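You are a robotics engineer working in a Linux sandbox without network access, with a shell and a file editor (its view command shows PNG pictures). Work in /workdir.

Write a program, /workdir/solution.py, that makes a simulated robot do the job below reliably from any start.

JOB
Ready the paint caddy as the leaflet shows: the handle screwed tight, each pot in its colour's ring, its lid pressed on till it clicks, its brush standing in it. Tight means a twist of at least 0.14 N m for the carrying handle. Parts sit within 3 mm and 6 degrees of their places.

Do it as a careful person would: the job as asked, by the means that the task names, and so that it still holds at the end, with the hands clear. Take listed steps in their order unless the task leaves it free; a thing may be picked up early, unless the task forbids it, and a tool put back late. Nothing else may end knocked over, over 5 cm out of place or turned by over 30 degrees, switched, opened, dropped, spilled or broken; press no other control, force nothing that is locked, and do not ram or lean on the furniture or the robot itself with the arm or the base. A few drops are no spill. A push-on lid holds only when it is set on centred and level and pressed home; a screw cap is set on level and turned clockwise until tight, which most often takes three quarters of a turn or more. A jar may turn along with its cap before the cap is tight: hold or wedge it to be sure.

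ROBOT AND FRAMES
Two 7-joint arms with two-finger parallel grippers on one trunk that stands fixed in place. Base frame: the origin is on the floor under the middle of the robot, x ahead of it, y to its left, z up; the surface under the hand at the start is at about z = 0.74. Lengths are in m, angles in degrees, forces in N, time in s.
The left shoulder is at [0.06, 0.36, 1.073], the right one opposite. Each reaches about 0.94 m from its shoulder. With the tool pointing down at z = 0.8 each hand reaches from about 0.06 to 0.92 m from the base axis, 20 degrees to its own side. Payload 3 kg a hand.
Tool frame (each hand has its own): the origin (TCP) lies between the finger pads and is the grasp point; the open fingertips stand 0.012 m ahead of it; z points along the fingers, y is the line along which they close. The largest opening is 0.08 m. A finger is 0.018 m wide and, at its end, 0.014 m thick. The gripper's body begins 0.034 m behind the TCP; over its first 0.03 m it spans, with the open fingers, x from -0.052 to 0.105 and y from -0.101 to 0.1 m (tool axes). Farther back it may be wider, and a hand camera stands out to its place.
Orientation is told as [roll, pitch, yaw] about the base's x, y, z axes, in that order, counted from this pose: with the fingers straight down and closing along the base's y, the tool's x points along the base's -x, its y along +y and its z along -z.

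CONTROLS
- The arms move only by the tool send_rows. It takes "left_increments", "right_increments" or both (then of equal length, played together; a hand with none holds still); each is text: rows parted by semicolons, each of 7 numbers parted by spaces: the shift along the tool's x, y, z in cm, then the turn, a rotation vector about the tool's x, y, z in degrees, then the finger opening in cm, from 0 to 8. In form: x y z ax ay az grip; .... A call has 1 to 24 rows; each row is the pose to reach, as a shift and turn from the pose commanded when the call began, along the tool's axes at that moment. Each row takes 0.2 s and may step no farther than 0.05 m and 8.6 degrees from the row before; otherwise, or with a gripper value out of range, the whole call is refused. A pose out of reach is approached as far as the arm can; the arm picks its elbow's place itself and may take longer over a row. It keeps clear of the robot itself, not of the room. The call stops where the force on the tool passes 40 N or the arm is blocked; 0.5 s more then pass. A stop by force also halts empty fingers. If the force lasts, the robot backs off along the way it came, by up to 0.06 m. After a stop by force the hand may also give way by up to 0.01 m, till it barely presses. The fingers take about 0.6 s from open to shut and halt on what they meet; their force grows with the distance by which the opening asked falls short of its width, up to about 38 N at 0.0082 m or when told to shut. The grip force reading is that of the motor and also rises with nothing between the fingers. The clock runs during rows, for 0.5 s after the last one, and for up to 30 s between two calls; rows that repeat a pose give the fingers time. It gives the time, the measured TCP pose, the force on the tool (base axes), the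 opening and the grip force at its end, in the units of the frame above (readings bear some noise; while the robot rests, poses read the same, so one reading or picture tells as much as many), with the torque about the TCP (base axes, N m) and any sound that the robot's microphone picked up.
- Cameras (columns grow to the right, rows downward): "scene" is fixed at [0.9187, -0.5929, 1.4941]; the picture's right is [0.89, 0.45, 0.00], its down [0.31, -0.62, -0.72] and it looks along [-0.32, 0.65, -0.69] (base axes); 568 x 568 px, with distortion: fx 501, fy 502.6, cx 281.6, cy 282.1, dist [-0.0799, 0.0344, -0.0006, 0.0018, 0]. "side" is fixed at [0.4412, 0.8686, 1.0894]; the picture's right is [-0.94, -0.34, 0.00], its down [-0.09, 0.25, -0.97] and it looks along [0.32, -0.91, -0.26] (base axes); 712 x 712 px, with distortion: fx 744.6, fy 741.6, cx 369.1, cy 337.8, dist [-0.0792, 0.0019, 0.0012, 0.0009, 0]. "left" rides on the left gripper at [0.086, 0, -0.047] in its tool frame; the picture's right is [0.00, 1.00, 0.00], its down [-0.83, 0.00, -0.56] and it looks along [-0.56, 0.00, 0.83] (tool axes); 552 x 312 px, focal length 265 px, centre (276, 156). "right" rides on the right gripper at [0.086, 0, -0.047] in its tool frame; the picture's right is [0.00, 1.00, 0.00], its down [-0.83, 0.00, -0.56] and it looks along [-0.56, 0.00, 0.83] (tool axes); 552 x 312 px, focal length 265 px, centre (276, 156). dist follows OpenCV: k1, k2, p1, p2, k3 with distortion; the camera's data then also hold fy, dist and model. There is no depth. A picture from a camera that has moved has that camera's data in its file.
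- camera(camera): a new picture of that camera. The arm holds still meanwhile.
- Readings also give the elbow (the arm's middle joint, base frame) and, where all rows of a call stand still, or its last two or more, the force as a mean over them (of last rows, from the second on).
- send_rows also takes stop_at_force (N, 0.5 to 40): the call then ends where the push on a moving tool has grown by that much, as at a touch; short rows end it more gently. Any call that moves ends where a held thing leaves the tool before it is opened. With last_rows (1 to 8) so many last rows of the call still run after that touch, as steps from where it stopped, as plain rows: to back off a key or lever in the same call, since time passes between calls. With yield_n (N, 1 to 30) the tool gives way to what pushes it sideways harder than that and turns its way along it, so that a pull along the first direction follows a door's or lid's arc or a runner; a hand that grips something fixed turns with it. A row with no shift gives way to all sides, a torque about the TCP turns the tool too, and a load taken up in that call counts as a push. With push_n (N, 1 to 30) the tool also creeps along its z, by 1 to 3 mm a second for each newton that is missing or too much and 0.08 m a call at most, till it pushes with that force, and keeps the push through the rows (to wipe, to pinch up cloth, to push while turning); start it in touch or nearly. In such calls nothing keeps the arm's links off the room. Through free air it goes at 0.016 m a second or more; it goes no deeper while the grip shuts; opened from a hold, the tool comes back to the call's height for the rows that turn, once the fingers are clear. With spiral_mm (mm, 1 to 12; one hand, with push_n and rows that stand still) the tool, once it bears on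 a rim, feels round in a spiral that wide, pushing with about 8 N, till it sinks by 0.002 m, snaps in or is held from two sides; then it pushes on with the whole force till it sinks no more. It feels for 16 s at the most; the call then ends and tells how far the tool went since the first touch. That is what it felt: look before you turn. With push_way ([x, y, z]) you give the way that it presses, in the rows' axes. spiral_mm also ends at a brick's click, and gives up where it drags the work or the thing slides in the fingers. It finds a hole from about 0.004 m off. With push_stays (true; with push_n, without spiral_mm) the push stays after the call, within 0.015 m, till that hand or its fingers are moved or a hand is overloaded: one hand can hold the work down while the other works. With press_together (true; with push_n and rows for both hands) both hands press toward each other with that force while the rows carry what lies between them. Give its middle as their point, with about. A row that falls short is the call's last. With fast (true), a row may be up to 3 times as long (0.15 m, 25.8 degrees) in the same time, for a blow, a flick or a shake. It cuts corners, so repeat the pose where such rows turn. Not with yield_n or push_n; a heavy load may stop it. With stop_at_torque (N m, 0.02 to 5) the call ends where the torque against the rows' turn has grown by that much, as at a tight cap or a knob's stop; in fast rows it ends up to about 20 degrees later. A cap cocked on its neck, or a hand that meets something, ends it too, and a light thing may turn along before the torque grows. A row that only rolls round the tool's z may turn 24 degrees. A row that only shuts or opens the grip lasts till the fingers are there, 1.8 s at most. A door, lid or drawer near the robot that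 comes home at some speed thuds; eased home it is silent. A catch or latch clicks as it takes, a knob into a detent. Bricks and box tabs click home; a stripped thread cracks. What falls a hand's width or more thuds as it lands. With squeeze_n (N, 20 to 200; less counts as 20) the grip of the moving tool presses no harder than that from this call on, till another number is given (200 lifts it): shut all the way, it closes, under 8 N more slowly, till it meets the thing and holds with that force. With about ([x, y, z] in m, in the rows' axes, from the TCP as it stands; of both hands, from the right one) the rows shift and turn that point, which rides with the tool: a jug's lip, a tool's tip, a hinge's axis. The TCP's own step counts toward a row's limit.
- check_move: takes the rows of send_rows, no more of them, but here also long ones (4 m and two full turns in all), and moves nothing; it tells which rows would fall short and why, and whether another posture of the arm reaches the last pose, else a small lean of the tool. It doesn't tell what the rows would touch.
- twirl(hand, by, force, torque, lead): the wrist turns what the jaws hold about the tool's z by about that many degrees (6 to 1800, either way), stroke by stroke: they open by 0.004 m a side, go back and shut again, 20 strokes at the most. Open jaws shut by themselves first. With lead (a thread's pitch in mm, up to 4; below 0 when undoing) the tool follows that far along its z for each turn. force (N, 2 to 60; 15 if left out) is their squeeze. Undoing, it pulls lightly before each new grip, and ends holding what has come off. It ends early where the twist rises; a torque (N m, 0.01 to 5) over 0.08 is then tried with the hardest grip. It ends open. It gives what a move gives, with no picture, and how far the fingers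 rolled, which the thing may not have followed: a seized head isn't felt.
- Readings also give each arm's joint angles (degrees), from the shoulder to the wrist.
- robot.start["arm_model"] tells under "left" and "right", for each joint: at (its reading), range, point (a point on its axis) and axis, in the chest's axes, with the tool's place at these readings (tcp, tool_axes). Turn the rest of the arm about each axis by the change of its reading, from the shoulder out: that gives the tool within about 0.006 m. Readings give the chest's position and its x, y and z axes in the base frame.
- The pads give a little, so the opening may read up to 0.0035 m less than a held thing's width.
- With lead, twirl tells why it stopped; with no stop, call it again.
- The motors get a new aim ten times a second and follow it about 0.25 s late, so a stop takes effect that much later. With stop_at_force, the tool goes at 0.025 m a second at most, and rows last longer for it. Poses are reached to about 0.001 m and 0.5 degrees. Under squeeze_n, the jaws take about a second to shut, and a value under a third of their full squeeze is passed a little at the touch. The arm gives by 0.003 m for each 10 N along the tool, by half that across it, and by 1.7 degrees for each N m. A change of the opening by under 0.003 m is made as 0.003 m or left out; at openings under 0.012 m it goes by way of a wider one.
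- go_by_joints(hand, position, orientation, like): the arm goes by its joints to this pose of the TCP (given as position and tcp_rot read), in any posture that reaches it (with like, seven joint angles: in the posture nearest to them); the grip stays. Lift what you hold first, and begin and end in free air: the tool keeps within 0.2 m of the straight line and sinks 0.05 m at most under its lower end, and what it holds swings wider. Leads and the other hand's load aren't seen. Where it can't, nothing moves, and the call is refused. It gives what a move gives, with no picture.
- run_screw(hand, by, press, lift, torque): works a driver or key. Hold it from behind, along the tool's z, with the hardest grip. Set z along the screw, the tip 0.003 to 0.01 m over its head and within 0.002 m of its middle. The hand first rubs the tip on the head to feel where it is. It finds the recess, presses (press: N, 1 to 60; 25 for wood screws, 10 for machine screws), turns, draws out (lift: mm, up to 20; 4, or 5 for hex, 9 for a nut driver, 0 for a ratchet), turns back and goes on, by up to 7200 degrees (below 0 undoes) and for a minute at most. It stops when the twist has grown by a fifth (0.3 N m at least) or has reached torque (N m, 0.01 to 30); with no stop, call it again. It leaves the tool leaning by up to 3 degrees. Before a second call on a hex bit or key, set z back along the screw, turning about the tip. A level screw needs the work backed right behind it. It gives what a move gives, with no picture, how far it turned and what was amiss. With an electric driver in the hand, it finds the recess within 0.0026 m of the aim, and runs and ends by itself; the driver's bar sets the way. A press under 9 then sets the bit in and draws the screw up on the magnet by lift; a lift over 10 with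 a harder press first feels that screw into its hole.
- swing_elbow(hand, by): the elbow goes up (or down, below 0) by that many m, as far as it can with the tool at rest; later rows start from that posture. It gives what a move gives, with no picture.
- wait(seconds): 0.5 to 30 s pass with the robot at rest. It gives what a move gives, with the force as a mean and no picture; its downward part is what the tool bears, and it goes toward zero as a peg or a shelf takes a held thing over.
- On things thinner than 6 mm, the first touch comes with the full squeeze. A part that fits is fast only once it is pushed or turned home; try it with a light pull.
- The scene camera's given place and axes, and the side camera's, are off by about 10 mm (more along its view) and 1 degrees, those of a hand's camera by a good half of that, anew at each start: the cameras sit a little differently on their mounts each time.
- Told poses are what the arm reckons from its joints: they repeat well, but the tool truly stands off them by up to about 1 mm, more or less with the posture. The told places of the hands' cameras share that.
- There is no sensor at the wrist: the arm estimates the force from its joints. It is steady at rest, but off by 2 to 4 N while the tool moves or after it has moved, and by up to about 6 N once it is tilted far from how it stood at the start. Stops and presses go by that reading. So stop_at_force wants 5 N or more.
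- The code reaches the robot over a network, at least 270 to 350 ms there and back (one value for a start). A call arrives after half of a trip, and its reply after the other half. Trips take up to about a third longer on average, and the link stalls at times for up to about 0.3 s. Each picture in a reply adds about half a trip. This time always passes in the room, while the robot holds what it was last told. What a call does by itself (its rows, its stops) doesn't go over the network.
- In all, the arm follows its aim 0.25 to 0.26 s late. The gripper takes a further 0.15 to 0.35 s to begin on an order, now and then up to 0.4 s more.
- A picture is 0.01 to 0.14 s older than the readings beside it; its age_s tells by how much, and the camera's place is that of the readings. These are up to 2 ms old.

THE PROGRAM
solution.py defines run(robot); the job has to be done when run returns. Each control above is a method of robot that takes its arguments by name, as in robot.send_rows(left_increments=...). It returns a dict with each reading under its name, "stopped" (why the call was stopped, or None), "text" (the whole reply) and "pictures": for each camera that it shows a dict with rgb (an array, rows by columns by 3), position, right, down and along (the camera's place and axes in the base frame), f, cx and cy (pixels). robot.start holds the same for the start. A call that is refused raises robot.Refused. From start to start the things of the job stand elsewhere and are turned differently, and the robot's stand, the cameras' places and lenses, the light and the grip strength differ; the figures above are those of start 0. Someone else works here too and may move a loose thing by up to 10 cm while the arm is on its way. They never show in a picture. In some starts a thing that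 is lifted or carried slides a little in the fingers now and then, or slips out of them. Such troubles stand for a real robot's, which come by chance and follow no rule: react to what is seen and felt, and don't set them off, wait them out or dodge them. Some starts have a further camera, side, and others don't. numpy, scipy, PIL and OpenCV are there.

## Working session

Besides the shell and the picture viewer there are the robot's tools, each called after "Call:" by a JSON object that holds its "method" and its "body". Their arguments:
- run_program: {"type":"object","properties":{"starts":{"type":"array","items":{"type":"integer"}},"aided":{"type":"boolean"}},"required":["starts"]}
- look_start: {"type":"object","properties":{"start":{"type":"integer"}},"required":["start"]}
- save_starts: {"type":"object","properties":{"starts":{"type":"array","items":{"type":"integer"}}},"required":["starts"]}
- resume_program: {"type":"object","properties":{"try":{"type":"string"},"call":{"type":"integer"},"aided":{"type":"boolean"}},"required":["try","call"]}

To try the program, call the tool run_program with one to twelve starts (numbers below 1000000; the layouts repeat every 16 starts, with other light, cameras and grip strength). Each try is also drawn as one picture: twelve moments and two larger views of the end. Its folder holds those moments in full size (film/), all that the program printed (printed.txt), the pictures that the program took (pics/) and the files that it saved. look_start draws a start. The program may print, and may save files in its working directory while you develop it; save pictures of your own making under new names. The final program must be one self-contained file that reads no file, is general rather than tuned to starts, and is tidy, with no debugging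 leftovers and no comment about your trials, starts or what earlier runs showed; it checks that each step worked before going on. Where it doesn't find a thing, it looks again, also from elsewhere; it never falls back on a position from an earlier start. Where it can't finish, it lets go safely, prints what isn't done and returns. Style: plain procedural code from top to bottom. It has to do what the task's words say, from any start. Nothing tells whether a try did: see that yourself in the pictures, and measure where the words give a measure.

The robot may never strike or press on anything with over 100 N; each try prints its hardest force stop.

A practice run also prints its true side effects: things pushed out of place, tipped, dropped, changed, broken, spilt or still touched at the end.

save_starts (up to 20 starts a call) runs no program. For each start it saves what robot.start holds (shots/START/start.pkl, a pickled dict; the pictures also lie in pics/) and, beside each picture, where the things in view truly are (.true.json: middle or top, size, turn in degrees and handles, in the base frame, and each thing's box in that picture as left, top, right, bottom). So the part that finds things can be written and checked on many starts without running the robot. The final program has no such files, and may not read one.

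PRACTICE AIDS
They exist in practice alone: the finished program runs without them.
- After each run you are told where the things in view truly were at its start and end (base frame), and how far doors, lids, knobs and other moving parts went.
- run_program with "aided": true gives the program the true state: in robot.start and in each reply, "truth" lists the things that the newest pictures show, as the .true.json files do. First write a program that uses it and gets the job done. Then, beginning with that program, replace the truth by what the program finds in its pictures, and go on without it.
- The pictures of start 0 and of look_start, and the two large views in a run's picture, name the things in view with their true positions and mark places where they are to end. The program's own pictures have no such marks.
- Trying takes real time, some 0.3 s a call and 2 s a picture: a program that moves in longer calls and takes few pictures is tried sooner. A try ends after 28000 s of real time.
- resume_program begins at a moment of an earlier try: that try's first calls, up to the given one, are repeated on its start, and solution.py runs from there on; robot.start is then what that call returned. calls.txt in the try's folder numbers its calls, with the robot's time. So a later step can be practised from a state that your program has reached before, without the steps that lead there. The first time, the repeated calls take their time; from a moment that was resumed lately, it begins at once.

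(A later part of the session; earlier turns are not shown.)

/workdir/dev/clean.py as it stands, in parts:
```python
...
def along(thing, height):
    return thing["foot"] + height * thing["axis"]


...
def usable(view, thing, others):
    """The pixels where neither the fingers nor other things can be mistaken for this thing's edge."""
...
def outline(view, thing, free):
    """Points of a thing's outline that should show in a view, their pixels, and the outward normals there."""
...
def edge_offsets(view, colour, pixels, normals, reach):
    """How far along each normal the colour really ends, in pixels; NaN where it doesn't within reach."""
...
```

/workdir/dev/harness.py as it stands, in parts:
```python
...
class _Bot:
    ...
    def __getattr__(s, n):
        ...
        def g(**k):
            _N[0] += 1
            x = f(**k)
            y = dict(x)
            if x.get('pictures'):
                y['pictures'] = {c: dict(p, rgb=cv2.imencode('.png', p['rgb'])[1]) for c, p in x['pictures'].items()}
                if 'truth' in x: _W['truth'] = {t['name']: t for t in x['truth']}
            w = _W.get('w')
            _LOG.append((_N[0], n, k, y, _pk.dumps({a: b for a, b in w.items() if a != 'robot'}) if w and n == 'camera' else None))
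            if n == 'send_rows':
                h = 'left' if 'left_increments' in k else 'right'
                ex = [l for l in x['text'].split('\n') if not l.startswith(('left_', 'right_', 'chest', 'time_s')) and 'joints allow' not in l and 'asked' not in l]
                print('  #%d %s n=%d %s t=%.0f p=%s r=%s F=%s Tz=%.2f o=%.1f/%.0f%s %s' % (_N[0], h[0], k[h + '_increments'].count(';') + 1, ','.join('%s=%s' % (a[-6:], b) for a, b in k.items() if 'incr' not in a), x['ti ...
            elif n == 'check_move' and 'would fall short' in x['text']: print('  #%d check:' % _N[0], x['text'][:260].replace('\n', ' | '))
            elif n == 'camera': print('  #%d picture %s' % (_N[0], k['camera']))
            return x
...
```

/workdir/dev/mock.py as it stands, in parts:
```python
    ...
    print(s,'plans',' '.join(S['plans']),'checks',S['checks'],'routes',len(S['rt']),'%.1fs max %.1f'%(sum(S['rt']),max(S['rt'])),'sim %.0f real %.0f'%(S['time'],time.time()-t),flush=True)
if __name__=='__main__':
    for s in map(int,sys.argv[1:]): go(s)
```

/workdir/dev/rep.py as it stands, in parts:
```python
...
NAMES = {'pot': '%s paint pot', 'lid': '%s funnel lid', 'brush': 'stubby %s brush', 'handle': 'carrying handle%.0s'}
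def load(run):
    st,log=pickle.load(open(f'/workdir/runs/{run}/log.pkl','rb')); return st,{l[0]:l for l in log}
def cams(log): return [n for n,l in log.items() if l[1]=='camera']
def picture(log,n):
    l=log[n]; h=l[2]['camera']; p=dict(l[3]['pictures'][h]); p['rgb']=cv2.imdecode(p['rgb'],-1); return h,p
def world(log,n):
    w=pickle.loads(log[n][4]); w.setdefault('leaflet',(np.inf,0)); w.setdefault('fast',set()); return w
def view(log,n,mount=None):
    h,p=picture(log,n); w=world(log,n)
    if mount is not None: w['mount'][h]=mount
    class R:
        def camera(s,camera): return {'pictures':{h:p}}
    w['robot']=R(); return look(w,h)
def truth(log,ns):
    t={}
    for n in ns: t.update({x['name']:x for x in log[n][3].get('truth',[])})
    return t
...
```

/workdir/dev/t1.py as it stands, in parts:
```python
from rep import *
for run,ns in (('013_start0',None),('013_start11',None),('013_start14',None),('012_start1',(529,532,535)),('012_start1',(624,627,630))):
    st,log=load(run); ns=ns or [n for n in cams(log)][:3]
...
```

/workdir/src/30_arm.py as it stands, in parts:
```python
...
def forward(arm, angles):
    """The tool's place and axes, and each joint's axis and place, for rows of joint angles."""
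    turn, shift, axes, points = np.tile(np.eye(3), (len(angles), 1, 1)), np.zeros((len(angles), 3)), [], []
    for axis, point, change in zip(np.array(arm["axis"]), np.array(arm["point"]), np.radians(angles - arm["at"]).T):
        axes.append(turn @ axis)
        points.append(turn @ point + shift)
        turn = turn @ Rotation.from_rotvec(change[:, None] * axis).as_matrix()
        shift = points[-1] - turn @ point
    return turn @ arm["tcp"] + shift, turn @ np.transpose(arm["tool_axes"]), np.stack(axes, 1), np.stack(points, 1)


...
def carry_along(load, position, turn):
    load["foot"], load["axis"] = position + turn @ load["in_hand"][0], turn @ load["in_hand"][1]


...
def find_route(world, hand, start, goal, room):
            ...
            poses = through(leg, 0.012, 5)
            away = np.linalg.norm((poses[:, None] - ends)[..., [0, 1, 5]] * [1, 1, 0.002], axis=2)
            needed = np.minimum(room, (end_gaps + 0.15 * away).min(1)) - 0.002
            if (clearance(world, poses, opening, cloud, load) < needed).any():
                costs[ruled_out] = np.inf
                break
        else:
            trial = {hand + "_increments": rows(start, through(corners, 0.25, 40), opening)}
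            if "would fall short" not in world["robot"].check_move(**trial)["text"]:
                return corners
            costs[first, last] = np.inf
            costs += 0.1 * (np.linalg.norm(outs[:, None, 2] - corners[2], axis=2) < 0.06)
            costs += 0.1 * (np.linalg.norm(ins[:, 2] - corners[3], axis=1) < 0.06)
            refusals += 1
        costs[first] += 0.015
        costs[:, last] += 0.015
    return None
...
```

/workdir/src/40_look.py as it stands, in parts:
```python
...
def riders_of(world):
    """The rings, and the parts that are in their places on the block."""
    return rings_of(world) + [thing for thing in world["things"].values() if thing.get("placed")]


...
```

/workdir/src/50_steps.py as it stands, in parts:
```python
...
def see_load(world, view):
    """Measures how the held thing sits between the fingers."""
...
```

View /workdir/runs/014_start8/film.png

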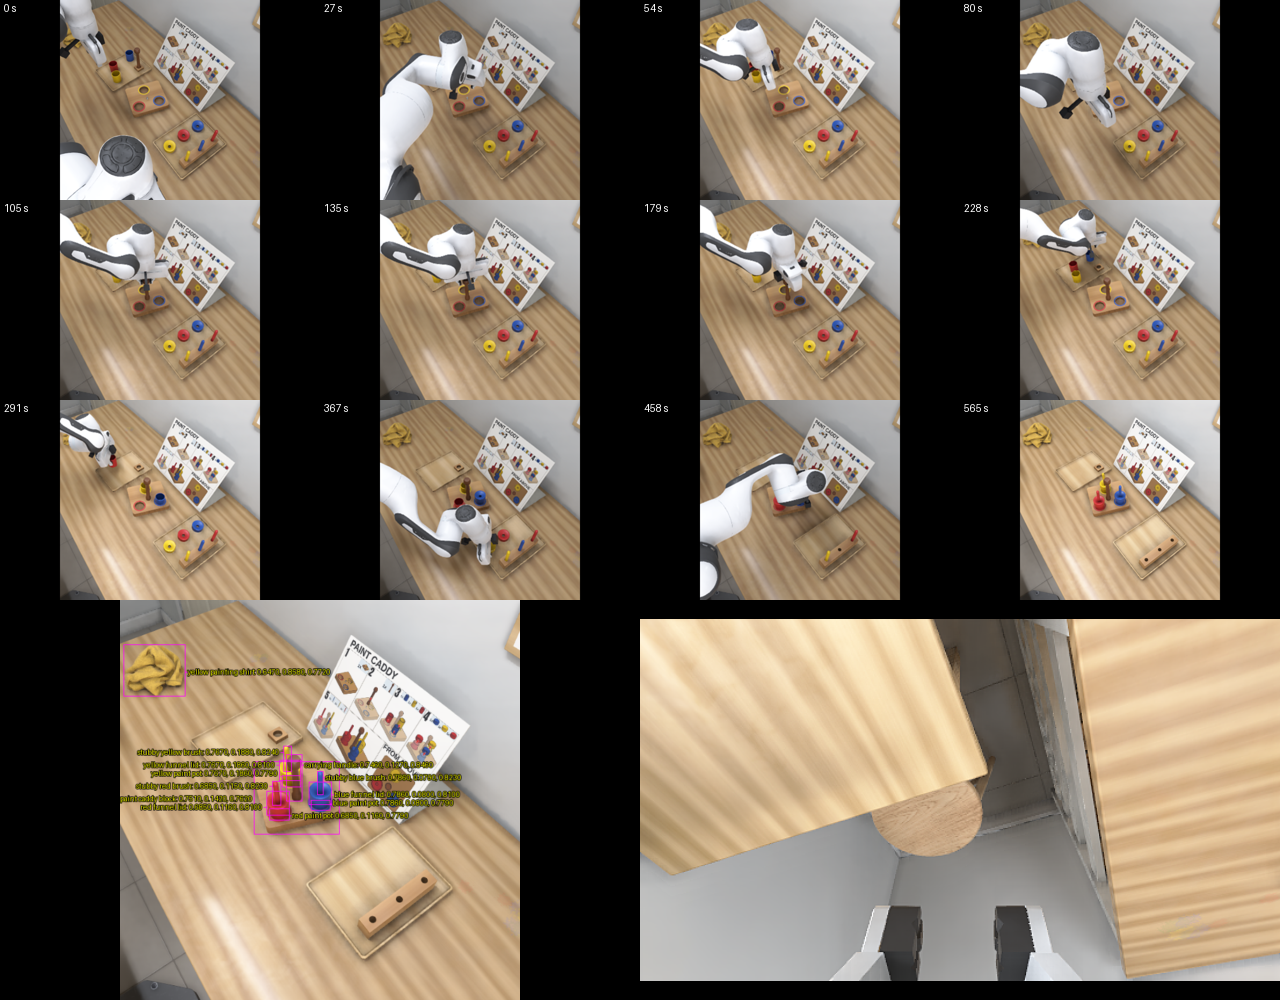

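```bash
cd /workdir && awk '/===== \(.brush., .red.\)/{exit} {print}' runs/014_start14/full.txt | grep -E "^=====|  see|touched|^[a-z]|calibrated|route" | sed -E 's/ ax [-0-9. ]+\|/ |/; s/share //; s/ tilt [0-9]+//' | cut -c1-120 | tail -62; grep -B12 "===== ('pot', 'red')" runs/014_start14/full.txt | grep "  #" | cut -c1-130 | tail -7
```

```text
  see True 1.00 n 206 stud 665.8 146.4 769.9 yaw 178.44
  see True 1.00 n 206 stud 666.2 146.8 769.8 yaw 178.57
  see True 0.90 n 128 brown handle foot 668.0 149.7 769.9 | true 668 148 846 err 0.2 1.7 -0.6
===== ('pot', 'red') real 420
  route 0.018 False 30.3s
  route 0.01 False 31.3s
  route 0.005 False 28.4s
red pot: there is no free route for the hand
  route 0.018 True 2.6s
  see True 0.98 n 148 red pot foot 719.7 419.2 743.0 | true 721 418 771 err -1.2 1.2 -0.5
  see True 0.94 n 210 stud 668.2 150.2 770.1 yaw 177.86
  see True 0.93 n 211 stud 668.1 150.0 769.7 yaw 177.86
  touched at 0.3
  see True 0.90 n 70 red pot foot 724.1 179.2 751.6 | true 724 177 779 err -0.4 2.1 0.1
===== ('pot', 'yellow') real 587
  route 0.018 True 1.8s
  see True 0.99 n 150 yellow pot foot 641.1 348.7 743.4 | true 641 347 771 err 0.1 1.7 -0.1
  route 0.018 True 2.5s
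  see True 0.91 n 220 stud 668.3 149.6 770.3 yaw 177.73
  touched at -0.9
  see True 0.99 n 69 yellow pot foot 665.4 88.3 751.7 | true 666 86 779 err -0.2 1.8 0.2
===== ('pot', 'blue') real 643
  route 0.018 True 1.6s
  see True 0.72 n 150 blue pot foot 796.5 441.8 743.7 | true 797 440 771 err -0.4 1.6 0.2
  see True 0.79 n 215 stud 667.7 149.7 770.0 yaw 177.69
  see True 0.81 n 213 stud 667.8 149.9 770.2 yaw 177.67
  touched at 15.6
  touched at 14.6
  touched at 15.8
  touched at 16.2
  touched at 15.7
  touched at 17.0
  touched at 16.3
  see True 0.81 n 213 stud 667.5 150.2 769.9 yaw 177.61
  touched at 0.1
  see True 0.96 n 68 blue pot foot 615.4 183.0 751.8 | true 616 182 779 err -0.5 0.8 0.3
===== ('lid', 'red') real 745
  route 0.018 True 2.3s
  see True 0.99 n 134 red lid foot 692.8 -134.3 744.3 | true 693 -137 755 err -0.1 2.7 0.3
  route 0.018 True 2.6s
  see True 0.82 n 223 stud 667.8 150.5 770.1 yaw 177.70
  see True 0.81 n 42 red pot foot 723.6 179.2 751.9 | true 723 177 779 err 0.2 2.1 0.4
  see True 0.81 n 218 stud 667.9 150.6 770.2 yaw 177.74
  see True 0.79 n 43 red pot foot 723.6 179.3 752.0 | true 723 177 779 err 0.2 2.2 0.5
  touched at 0.4
  see True 0.97 n 93 red lid foot 723.1 180.0 799.5 | true 724 178 810 err -0.9 1.9 0.5
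===== ('lid', 'yellow') real 821
  route 0.018 True 2.6s
  see True 0.99 n 135 yellow lid foot 606.7 -137.4 744.3 | true 607 -139 755 err -0.3 1.6 0.3
  route 0.018 True 1.5s
  see True 0.85 n 229 stud 668.0 149.9 770.6 yaw 177.69
  see True 0.95 n 44 yellow pot foot 665.3 88.5 752.1 | true 666 86 779 err -0.4 2.1 0.6
  touched at 0.6
  see True 1.00 n 93 yellow lid foot 665.1 88.1 799.9 | true 666 87 810 err -0.8 1.1 0.9
===== ('lid', 'blue') real 893
  route 0.018 True 2.2s
  see True 0.82 n 131 blue lid foot 779.1 -139.6 746.0 | true 779 -142 755 err 0.1 2.4 2.0
  route 0.018 True 3.4s
  see True 0.98 n 118 stud 668.1 150.6 771.3 yaw 177.94
  see True 1.00 n 34 blue pot foot 615.7 183.4 753.2 | true 616 182 779 err -0.2 1.2 1.7
  touched at 0.1
  see True 0.92 n 88 blue lid foot 616.1 183.5 801.0 | true 617 182 810 err -0.8 1.5 2.0
  #109 l n=1 eeze_n=25 t=222 p=666.5 145.9 905.6 r=0.2 0.1 69.7 F=-0.6 2.6 0.0 Tz=-0.02 o=33.1/23 
  #110 l n=1  t=223 p=666.6 146.0 905.6 r=0.2 0.1 69.7 F=-4.2 2.4 5.4 Tz=0.01 o=33.1/24 
  #111 l n=22 torque=0.25 t=224 p=667.9 145.9 905.6 r=0.1 -0.2 51.0 F=-0.1 -0.2 -0.2 Tz=-0.08 o=33.4/22 STOP 
  #112 l n=1  t=225 p=667.6 147.2 906.3 r=0.4 -0.2 51.1 F=0.4 1.2 -5.5 Tz=-0.09 o=33.4/22 
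  #113 l n=1  t=227 p=667.8 147.6 906.6 r=0.2 -0.2 51.0 F=-0.1 0.7 -0.6 Tz=-0.05 o=50.4/0 
  #114 l n=3  t=229 p=668.2 146.8 963.3 r=0.2 -0.2 51.0 F=0.8 1.8 0.3 Tz=-0.04 o=50.4/0 
  #115 picture left
```

```bash
cd /workdir/dev && cat >> rep.py <<'EOF'
def draw(log,n,v,things,others=None,scale=2):
    im=cv2.resize(picture(log,n)[1]['rgb'],None,fx=scale,fy=scale,interpolation=cv2.INTER_CUBIC)[...,::-1].copy()
    for t in things:
        pts,px,nr=outline(v,t,usable(v,t,others or things))
        if not len(px): continue
        off=edge_offsets(v,t['colour'],px,nr,3)
        for p,o in zip(px,off): cv2.circle(im,tuple(np.int32((p+0.5)*scale)),1,(0,255,0) if abs(o)<1.2 else (0,0,0) if np.isnan(o) else (255,0,255),-1)
    return im
EOF
grep -n "picture\|=====" ../runs/014_start14/full.txt | awk '/brush/{f=1} f' | head -24 | tr '\n' ' '; cat > t2.py <<'EOF'
from rep import *
import sys
st,log=load('014_start14'); ims=[]
for n in map(int,sys.argv[1:]):
    w=world(log,n); v=view(log,n); C.see_load(w,v); r=riders_of(w); 
    ims.append(draw(log,n,v,r,list(w['things'].values())))
cv2.imwrite('/tmp/m.png',np.vstack(ims))
EOF
```

```text
388:===== ('brush', 'red') real 986 392:  #287 picture right 399:  #294 picture right 410:  #304 picture left 419:  #312 picture left 424:  #314 picture left 429:  #316 picture left 446:  #327 picture left 448:===== ('brush', 'yellow') real 1133 451:  #330 picture left 458:  #337 picture left 463:  #339 picture left 484:  #353 picture left 486:===== ('brush', 'blue') real 1217 489:  #356 picture left 496:  #363 picture left 501:  #365 picture left 533:  #387 picture left 568:  #412 picture left 576:  #419 picture left 578:  #422 picture left 580:  #425 picture left 588:  #428 picture left 590:  #431 picture left 
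```

```bash
cd /workdir/dev && python3 t2.py 312 363
```

```text
(no output)
```

View /tmp/m.png

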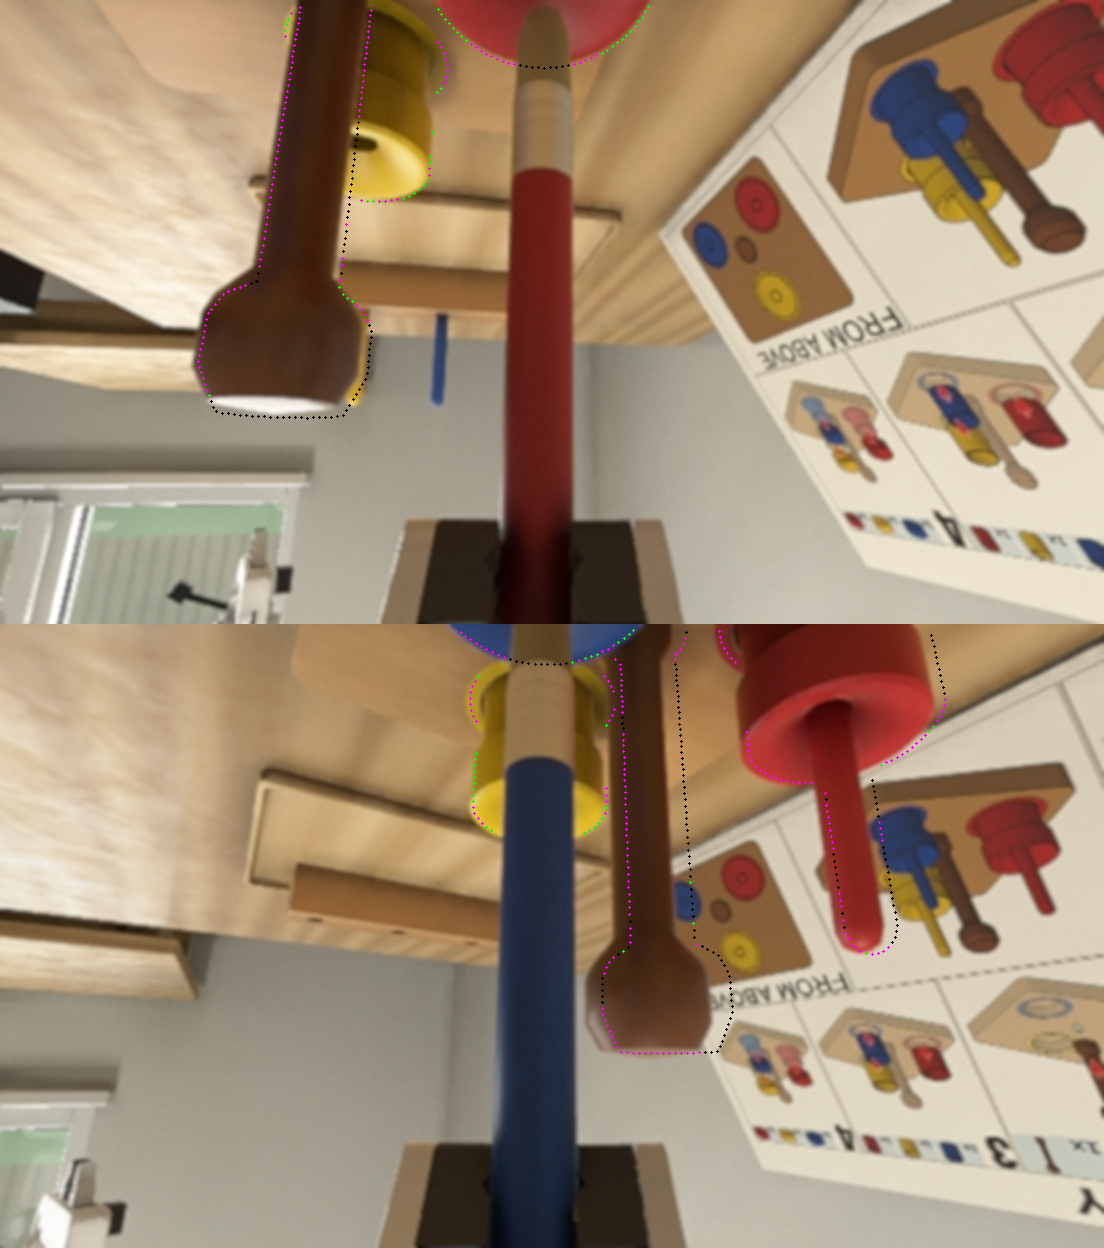

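```bash
cd /workdir/dev && cat > t3.py <<'EOF'
from rep import *
def cases(kind,runs):
    for run in runs:
        st,log=load(run); last=None
        for n in cams(log):
            if log[n][4] is None: continue
            w=world(log,n); l=w['load']
            key=l and (l['kind'],l['colour'])
            if l and l['kind']==kind and key!=last: yield run,log,n,w
            last=key
if __name__=='__main__':
  ims=[]
  for run,log,n,w in cases('brush',('012_start1','014_start8','014_start14')):
    v=view(log,n); l=w['load']; carry_along(l,v['tool'],v['tool_axes']); v['free'][:]=1
    s0=np.degrees(np.arctan2(l['in_hand'][1][0],-l['in_hand'][1][2]))
    pts,px,nr=outline(v,l,usable(v,l,[])); off=edge_offsets(v,l['colour'],px,nr,8)
    h=(pts-l['foot'])@l['axis']; side=abs(nr[:,0])>0.9
    res=[]
    for a,b in ((.043,.06),(.06,.075),(.075,.09),(.09,.105),(.105,.125)):
        m=side&(h>a)&(h<b); res.append('%5.2f'%(np.nanmedian(off[m&(nr[:,0]>0)])+np.nanmedian(off[m&(nr[:,0]<0)])))
    cap=np.nanmedian(off[nr[:,1]<-0.8])
    tr=truth(log,[n])[NAMES['brush']%l['colour']]
    e0=(along(l,0.0675)-tr['centre'])@v['tool_axes']*1000
    f0=l['foot'].copy(); C.see_load(w,v); s1=np.degrees(np.arctan2(l['in_hand'][1][0],-l['in_hand'][1][2]))
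    print(run,n,log[n][2]['camera'][0],l['colour'][:3],'slant %.1f->%.1f'%(s0,s1),'true tilt',tr['tilt'],'width res',*res,'cap %.1f'%cap,'prior err',e0.round(1),'tip moved',((l['foot']-f0)@v['tool_axes']*1000).round(1))
    if len(ims)<7: ims.append(picture(log,n)[1]['rgb'][:,196:356,::-1])
  cv2.imwrite('/tmp/m.png',cv2.resize(np.hstack(ims),None,fx=1.5,fy=1.5,interpolation=cv2.INTER_CUBIC))
EOF
python3 t3.py 2>/dev/null
```

```text
012_start1 757 l yel slant -19.4->-21.9 true tilt 1 width res  0.48  0.22 -0.14  0.06 -1.77 cap 2.5 prior err [ 0.2  0.5 -1.5] tip moved [ 3.7  0.  -1.4]
012_start1 783 l blu slant -27.4->-31.0 true tilt 2 width res  1.33  1.41  1.37  0.82 -1.00 cap 6.1 prior err [-2.3 -0.8  0.8] tip moved [ 6.8 -0.1 -4.9]
014_start8 257 r blu slant -40.2->-40.9 true tilt 0 width res  0.19  0.17  0.02  0.14 -0.08 cap 1.4 prior err [-0.8 -1.3 -2.1] tip moved [ 1.2  0.2 -0.7]
014_start8 278 l yel slant -40.8->-42.1 true tilt 1 width res  0.55  2.06  0.20 -3.95 -0.90 cap 1.5 prior err [-1.5 -0.1  0.6] tip moved [ 1.7  0.  -1.6]
014_start8 298 r red slant -20.1->-20.4 true tilt 0 width res -0.23  0.04 -0.08  0.26 -0.55 cap 1.2 prior err [-1.2 -0.8 -2.3] tip moved [0.4 0.2 1.2]
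014_start14 294 r red slant -59.6->-61.0 true tilt 91 width res  0.37  0.30 -0.10  0.08 -0.34 cap -1.3 prior err [-2.   0.3 -0.8] tip moved [ 0.5 -0.1 -2.4]
014_start14 312 l red slant -39.2->-41.0 true tilt 1 width res  0.47  0.17  0.05 -1.31 -1.06 cap 3.4 prior err [-0.3  0.1 -0.1] tip moved [ 2.6  0.3 -1. ]
014_start14 337 l yel slant -19.6->-21.8 true tilt 1 width res  0.33 -0.12 -0.03 -0.35 -1.10 cap 2.8 prior err [-1.6  0.5 -1.1] tip moved [ 3.   0.7 -0.6]
014_start14 363 l blu slant -40.0->-40.1 true tilt 0 width res  0.03  0.32  0.29 -2.27  0.48 cap 1.7 prior err [-0.2  1.1  0.1] tip moved [ 0.8 -1.  -0.5]
014_start14 443 l blu slant -40.5->-41.3 true tilt 1 width res -0.10  0.23  0.02 -2.10 -2.27 cap 1.6 prior err [-0.5  0.7 -0.3] tip moved [ 1.3  0.3 -0.6]
014_start14 523 l blu slant -40.1->-40.9 true tilt 1 width res -0.02  0.26 -0.39 -2.28 -2.12 cap 2.5 prior err [-0.2  0.7 -0.5] tip moved [ 1.6  0.  -0.4]
014_start14 628 l blu slant -61.7->-63.2 true tilt 179 width res  0.70  0.77 -0.19 -0.03  0.21 cap 7.9 prior err [32.9 -0.7 18.5] tip moved [ 3.5  0.1 -1.5]
014_start14 705 l blu slant -39.9->-39.7 true tilt 180 width res -0.27 -0.04  0.07 -0.07 -7.32 cap 0.9 prior err [25.3  0.7 30.9] tip moved [ 0.3 -0.1  0.3]
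014_start14 787 l blu slant -39.7->-38.8 true tilt 179 width res -1.14 -0.65 -0.41 -0.79 -5.25 cap -0.8 prior err [26.2  0.7 29.1] tip moved [-1.6 -0.9  2.3]
014_start14 869 l blu slant -40.0->-40.0 true tilt 179 width res -0.17  0.36  0.22  0.11 -5.20 cap 2.4 prior err [24.4  0.9 30.8] tip moved [ 1.4  0.1 -0.1]
014_start14 955 l blu slant -39.0->-39.4 true tilt 179 width res -0.08  0.06  0.23 -0.14 -4.41 cap 1.4 prior err [25.   0.5 31.2] tip moved [ 1.  -0.5 -0.5]
```

View /tmp/m.png

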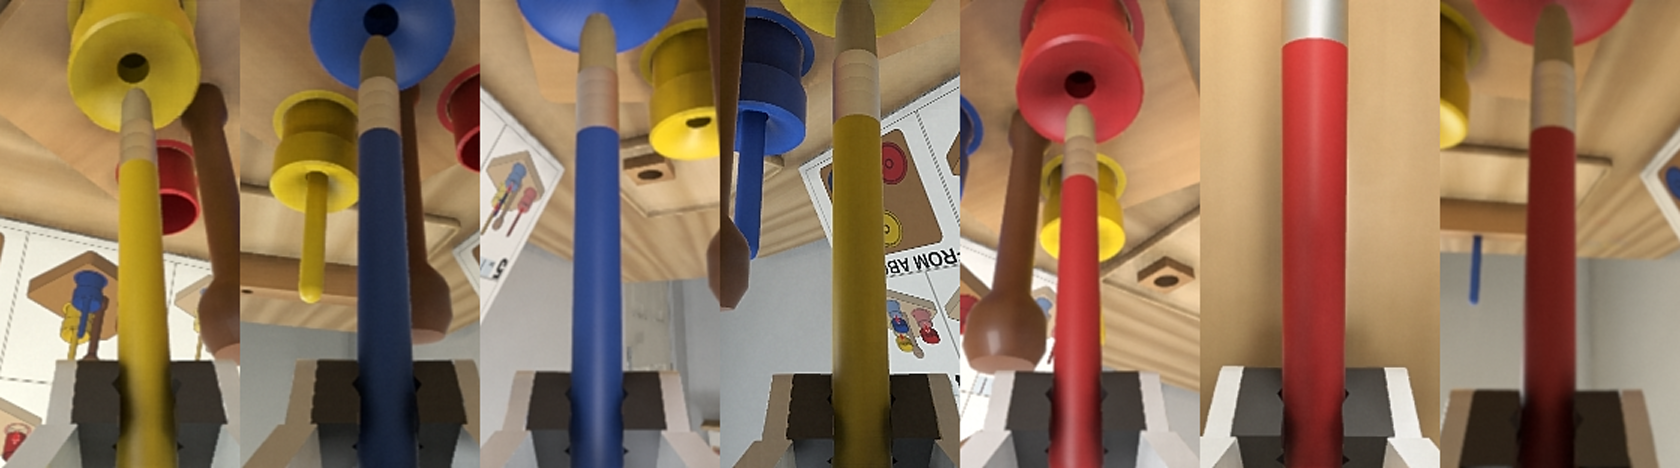

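```bash
cd /workdir && awk '/===== \(.pot., .blue.\)/{f=1} /===== \(.lid., .red.\)/{exit} f{print}' runs/014_start14/full.txt | cut -c1-175 | grep -v "^  #.*n=1  " | sed -n '1,24p;36,50p'; grep -B4 -A12 "slipped" runs/014_start14/full.txt | grep -v "^  #   " | cut -c1-220 | head -30
```

```text
===== ('pot', 'blue') real 643
  plan 0.5s left [  0.797   0.442   0.788   0.    -20.    -70.   ] None
  route 0.018 True 1.6s
  #184 l n=24  t=322 p=796.7 442.1 841.8 r=-0.2 -20.2 -69.9 F=-1.3 0.8 1.7 Tz=0.08 o=66.4/0 
  #185 picture left
  see True share 0.72 n 150 blue pot foot 796.5 441.8 743.7 ax 0.2 -0.4 | true 797 440 771 tilt 0 err -0.4 1.6 0.2
  #187 l n=2 _force=8 t=326 p=796.7 439.9 786.6 r=0.2 -20.0 -70.0 F=-1.3 1.3 0.6 Tz=0.00 o=66.4/0 
  #188 l n=1 eeze_n=200 t=328 p=796.8 440.0 786.9 r=-0.1 -20.1 -69.9 F=-0.7 0.8 0.5 Tz=-0.10 o=47.5/35 
  #189 l n=3  t=330 p=796.7 439.7 831.3 r=-0.2 -20.1 -69.9 F=-0.6 2.0 -0.5 Tz=-0.02 o=47.5/35 
  #191 l n=16  t=334 p=616.6 183.1 826.8 r=0.0 -20.6 -70.2 F=-0.9 0.2 1.8 Tz=0.09 o=47.5/35 
  #192 picture left
  load share 0.84 n 87 in hand 13.7 -0.6 43.7 slant -16.2 y 0.4 blue pot foot 616.8 181.4 782.4 ax -1.2 4.6 | true 617 183 811 tilt 0 err -0.7 0.6 -1.2
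  see True share 0.79 n 215 stud 667.7 149.7 770.0 yaw 177.69
  #194 picture left
  load share 0.79 n 86 in hand 14.2 -0.5 43.0 slant -16.6 y 0.4 blue pot foot 614.9 183.1 782.5 ax -0.1 0.1 | true 615 182 811 tilt 4 err -0.2 1.1 -1.0
  see True share 0.81 n 213 stud 667.8 149.9 770.2 yaw 177.67
  #196 l n=12 _force=6 t=340 p=616.2 180.9 811.4 r=0.4 -16.3 -70.0 F=-0.6 1.4 0.6 Tz=-0.11 o=47.5/35 STOP 
  touched at 15.6
  #199 l n=9 _force=6 t=344 p=616.4 179.7 810.4 r=0.5 -16.3 -70.0 F=-0.4 0.5 0.0 Tz=-0.10 o=47.5/35 STOP 
  touched at 14.6
  #202 l n=8 _force=6 t=348 p=615.5 182.3 811.6 r=0.5 -16.3 -70.0 F=-0.5 1.9 1.3 Tz=0.02 o=47.5/35 STOP 
  touched at 15.8
  #205 l n=9 _force=6 t=351 p=617.0 181.5 812.0 r=0.5 -16.3 -70.0 F=-0.7 1.5 1.1 Tz=-0.04 o=47.5/35 STOP 
  touched at 16.2
  #220 l n=3  t=372 p=615.3 182.1 850.6 r=0.5 -17.0 -70.0 F=-0.4 1.8 0.3 Tz=-0.06 o=59.5/0 
  #221 picture left
  see True share 0.96 n 68 blue pot foot 615.4 183.0 751.8 ax 0.1 -0.3 | true 616 182 779 tilt 0 err -0.5 0.8 0.3
  #597 l n=3 _force=8 t=1000 p=464.9 143.8 757.6 r=0.7 50.0 90.1 F=-0.3 1.9 2.5 Tz=-0.03 o=30.6/0 
  #598 l n=1 eeze_n=200 t=1001 p=464.9 143.6 756.6 r=0.7 49.9 90.1 F=-0.8 2.3 2.6 Tz=-0.01 o=11.6/35 
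  #599 l n=3  t=1003 p=464.0 143.5 802.0 r=0.8 49.9 90.1 F=-1.5 3.0 1.2 Tz=0.08 o=11.6/35 
  #601 l n=24  t=1007 p=543.0 169.9 919.1 r=0.6 1.4 9.1 F=0.4 0.7 0.2 Tz=-0.04 o=0.0/27 STOP ['stopped in row 14 (left hand): the held thing left the tool; the commanded pose is now the measured one']
blue brush: it slipped out of the fingers
  #602 l n=1  t=1008 p=543.1 170.3 919.0 r=0.6 1.4 9.1 F=-0.2 0.4 -0.1 Tz=0.08 o=12.0/0 
  #603 l n=3  t=1010 p=543.1 170.2 968.9 r=0.6 1.3 9.1 F=0.5 2.7 -0.2 Tz=0.11 o=12.0/0 
  #605 l n=10  t=1013 p=580.2 419.8 1050.1 r=0.1 0.1 0.0 F=0.3 0.9 0.7 Tz=0.12 o=12.0/0 
  #606 picture left
  #608 l n=10  t=1017 p=579.4 169.8 1050.9 r=-0.2 0.1 0.1 F=-0.9 2.1 0.0 Tz=0.15 o=12.0/0 
  #609 picture left
  #611 l n=10  t=1021 p=579.9 -60.2 1049.2 r=-0.2 0.1 0.1 F=-0.8 1.5 1.2 Tz=0.00 o=12.0/0 
  #612 picture left
  stock 0.5s missing [] leaflet [0.865 0.1  ] 
```

```bash
cd /workdir/dev && cat > t4.py <<'EOF'
from rep import *
from t3 import cases
import sys
ims=[]
for run,log,n,w in cases(sys.argv[1],('012_start1','014_start8','014_start14')):
    v=view(log,n); l=w['load']; carry_along(l,v['tool'],v['tool_axes']); v['free'][:]=1
    s0=np.degrees(np.arctan2(l['in_hand'][1][0],-l['in_hand'][1][2]))
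    tr=truth(log,[n])[NAMES[l['kind']]%l['colour']]
    im=draw(log,n,v,[l],[t for t in w['things'].values() if t['colour']==l['colour'] and t['kind']=='ring'])
    f0=l['foot'].copy(); C.see_load(w,v); s1=np.degrees(np.arctan2(l['in_hand'][1][0],-l['in_hand'][1][2]))
    print(run,n,log[n][2]['camera'][0],l['colour'][:3],'slant %.1f->%.1f'%(s0,s1),'true tilt',tr['tilt'],'foot moved',((l['foot']-f0)@v['tool_axes']*1000).round(1))
    if l['colour']=='blue' or len(ims)==0: ims.append(im[:,300:804])
cv2.imwrite('/tmp/m.png',np.hstack(ims[:4]))
EOF
python3 t4.py lid;  python3 t4.py handle; python3 t4.py pot
```

```text
012_start1 617 l red slant -19.9->-20.6 true tilt 0 foot moved [ 0.6 -0.1  1.9]
012_start1 700 l yel slant -20.1->-20.4 true tilt 0 foot moved [ 0.7 -0.   0.4]
012_start1 722 r blu slant -19.9->-20.2 true tilt 0 foot moved [ 0.3 -0.2  0.1]
014_start8 187 r blu slant -29.9->-30.4 true tilt 0 foot moved [-0.1 -0.4  0.4]
014_start8 212 l yel slant -19.9->-20.3 true tilt 0 foot moved [0.1 0.3 0.6]
014_start8 237 r red slant -20.2->-21.1 true tilt 0 foot moved [0.7 0.1 0.1]
014_start14 231 l red slant -20.1->-20.0 true tilt 0 foot moved [ 1.9 -0.9 -0.9]
014_start14 252 l yel slant -19.7->-19.9 true tilt 0 foot moved [ 0.3 -0.1 -0.1]
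014_start14 273 r blu slant -19.7->-20.5 true tilt 0 foot moved [ 0.  -0.5  0.7]
012_start1 481 l bro slant -0.0->-0.1 true tilt 0 foot moved [ 2.1  0.4 -0.5]
014_start8 59 l bro slant 0.3->0.3 true tilt 0 foot moved [ 1.9 -0.  -1.2]
014_start14 59 l bro slant -0.2->-0.4 true tilt 0 foot moved [ 2.2 -0.6 -1. ]
012_start1 547 l red slant -19.8->-19.7 true tilt 1 foot moved [ 1.9 -0.2  0.2]
012_start1 583 l yel slant -19.9->-19.9 true tilt 0 foot moved [ 1.   0.3 -0.5]
012_start1 600 l blu slant -20.1->-17.7 true tilt 0 foot moved [-1.3 -0.2  1.6]
014_start8 135 l blu slant -19.5->-18.9 true tilt 0 foot moved [0.2 0.6 0.4]
014_start8 153 l yel slant -20.1->-20.3 true tilt 0 foot moved [ 0.8  0.4 -0.1]
014_start8 168 l red slant -19.7->-17.8 true tilt 0 foot moved [-0.7 -0.1  0.7]
014_start14 159 l red slant -19.9->-19.3 true tilt 0 foot moved [ 0.2 -0.4 -0.9]
014_start14 177 l yel slant -20.2->-19.8 true tilt 0 foot moved [ 0.1 -0.2  0.1]
014_start14 192 l blu slant -20.6->-16.2 true tilt 0 foot moved [-1.9 -0.5  2.7]
```

View /tmp/m.png

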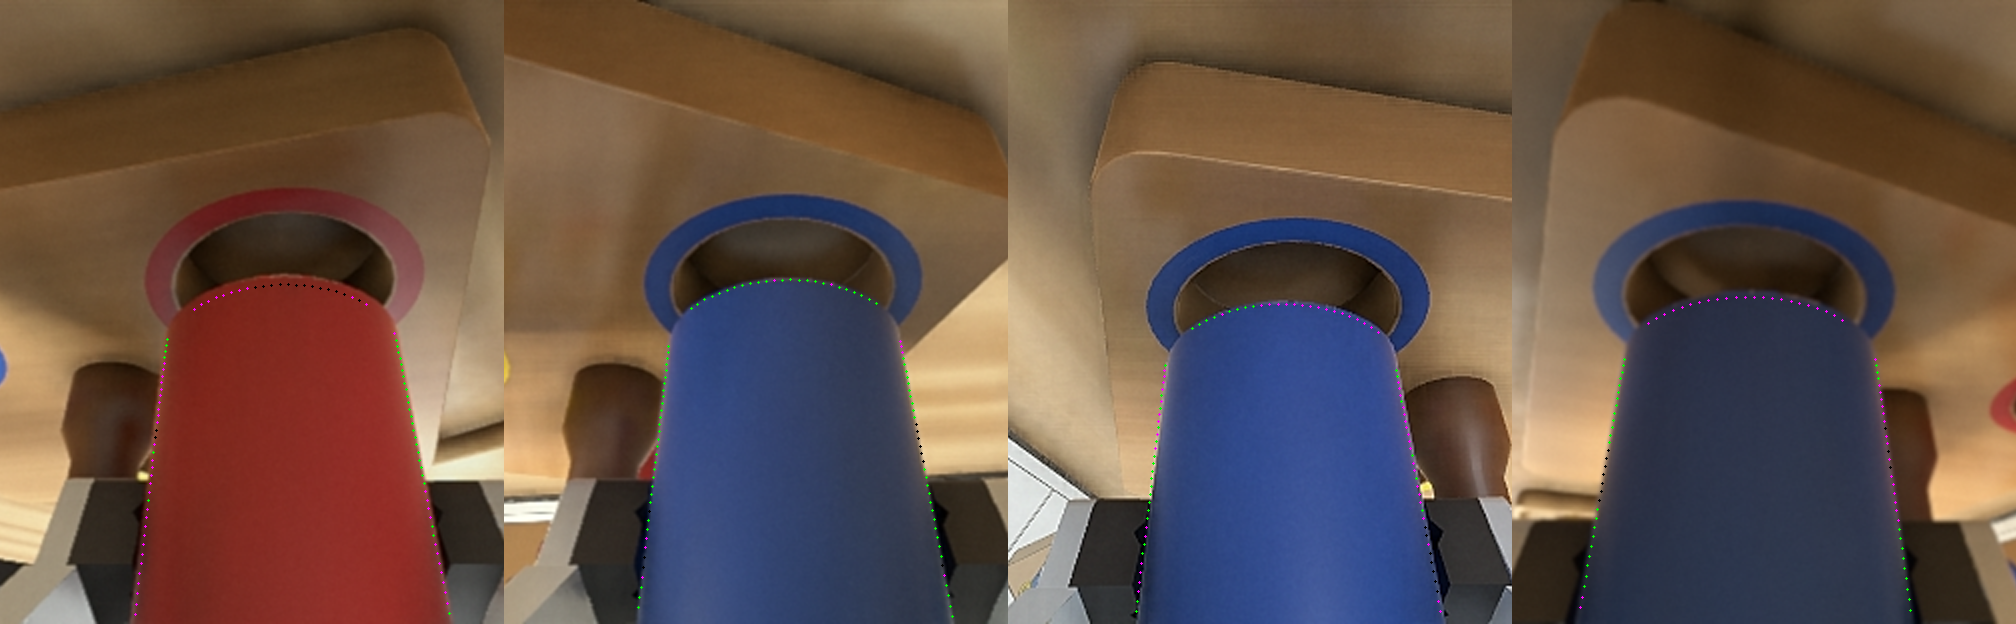

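```bash
cd /workdir/dev && python3 - <<'EOF'
from rep import *
st,log=load('014_start14')
print(log[114][3]['left_joint angles']); print(log[116][2]['left_increments'].replace(';','\n')); print(log[116][3]['text'][:500])
for run in ('012_start1','014_start8','014_start14'):
    st,log=load(run)
    for n,l in log.items():
        if l[1]=='check_move':
            R=np.array([[float(x) for x in r.split()] for r in list(l[2].values())[0].split(';')])[:,3:6]
            j=np.linalg.norm(np.diff(R,axis=0),axis=1).max()
            if j>100 and not 116<n<141: print(run,n,'jump %.0f'%j,'short' in l[3]['text'], l[3]['text'][:60])
EOF
```

```text
[21.1, 22.9, -1.9, 103.6, 0.5, 53.7, 70.1]
0.000 0.000 0.000 0.000 0.000 0.000 6.600
 0.000 0.000 0.000 0.000 0.000 0.000 6.600
 -4.926 2.601 -0.341 1.416 -3.941 36.169 6.600
 -9.851 5.202 -0.681 5.325 -7.038 72.242 6.600
 -14.777 7.803 -1.022 11.713 -8.351 108.101 6.600
 -19.703 10.404 -1.363 20.547 -6.640 143.554 6.600
 -24.628 13.005 -1.703 -31.384 0.039 -176.207 6.600
 -24.628 13.005 -1.703 -31.384 0.039 -176.207 6.600
 -24.579 12.956 12.297 -31.384 0.039 -176.207 6.600
left hand would fall short: row 7, 8, 9 (row 7: joint 7 at its end (1 is at the shoulder); short by 0.013 m and 73.0 degrees; another posture of the arm reaches the last pose)
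014_start14 116 jump 324 True left hand would fall short: row 7, 8, 9 (row 7: joint 7 at i
014_start14 674 jump 334 False every row is in reach
014_start14 776 jump 326 False every row is in reach
```

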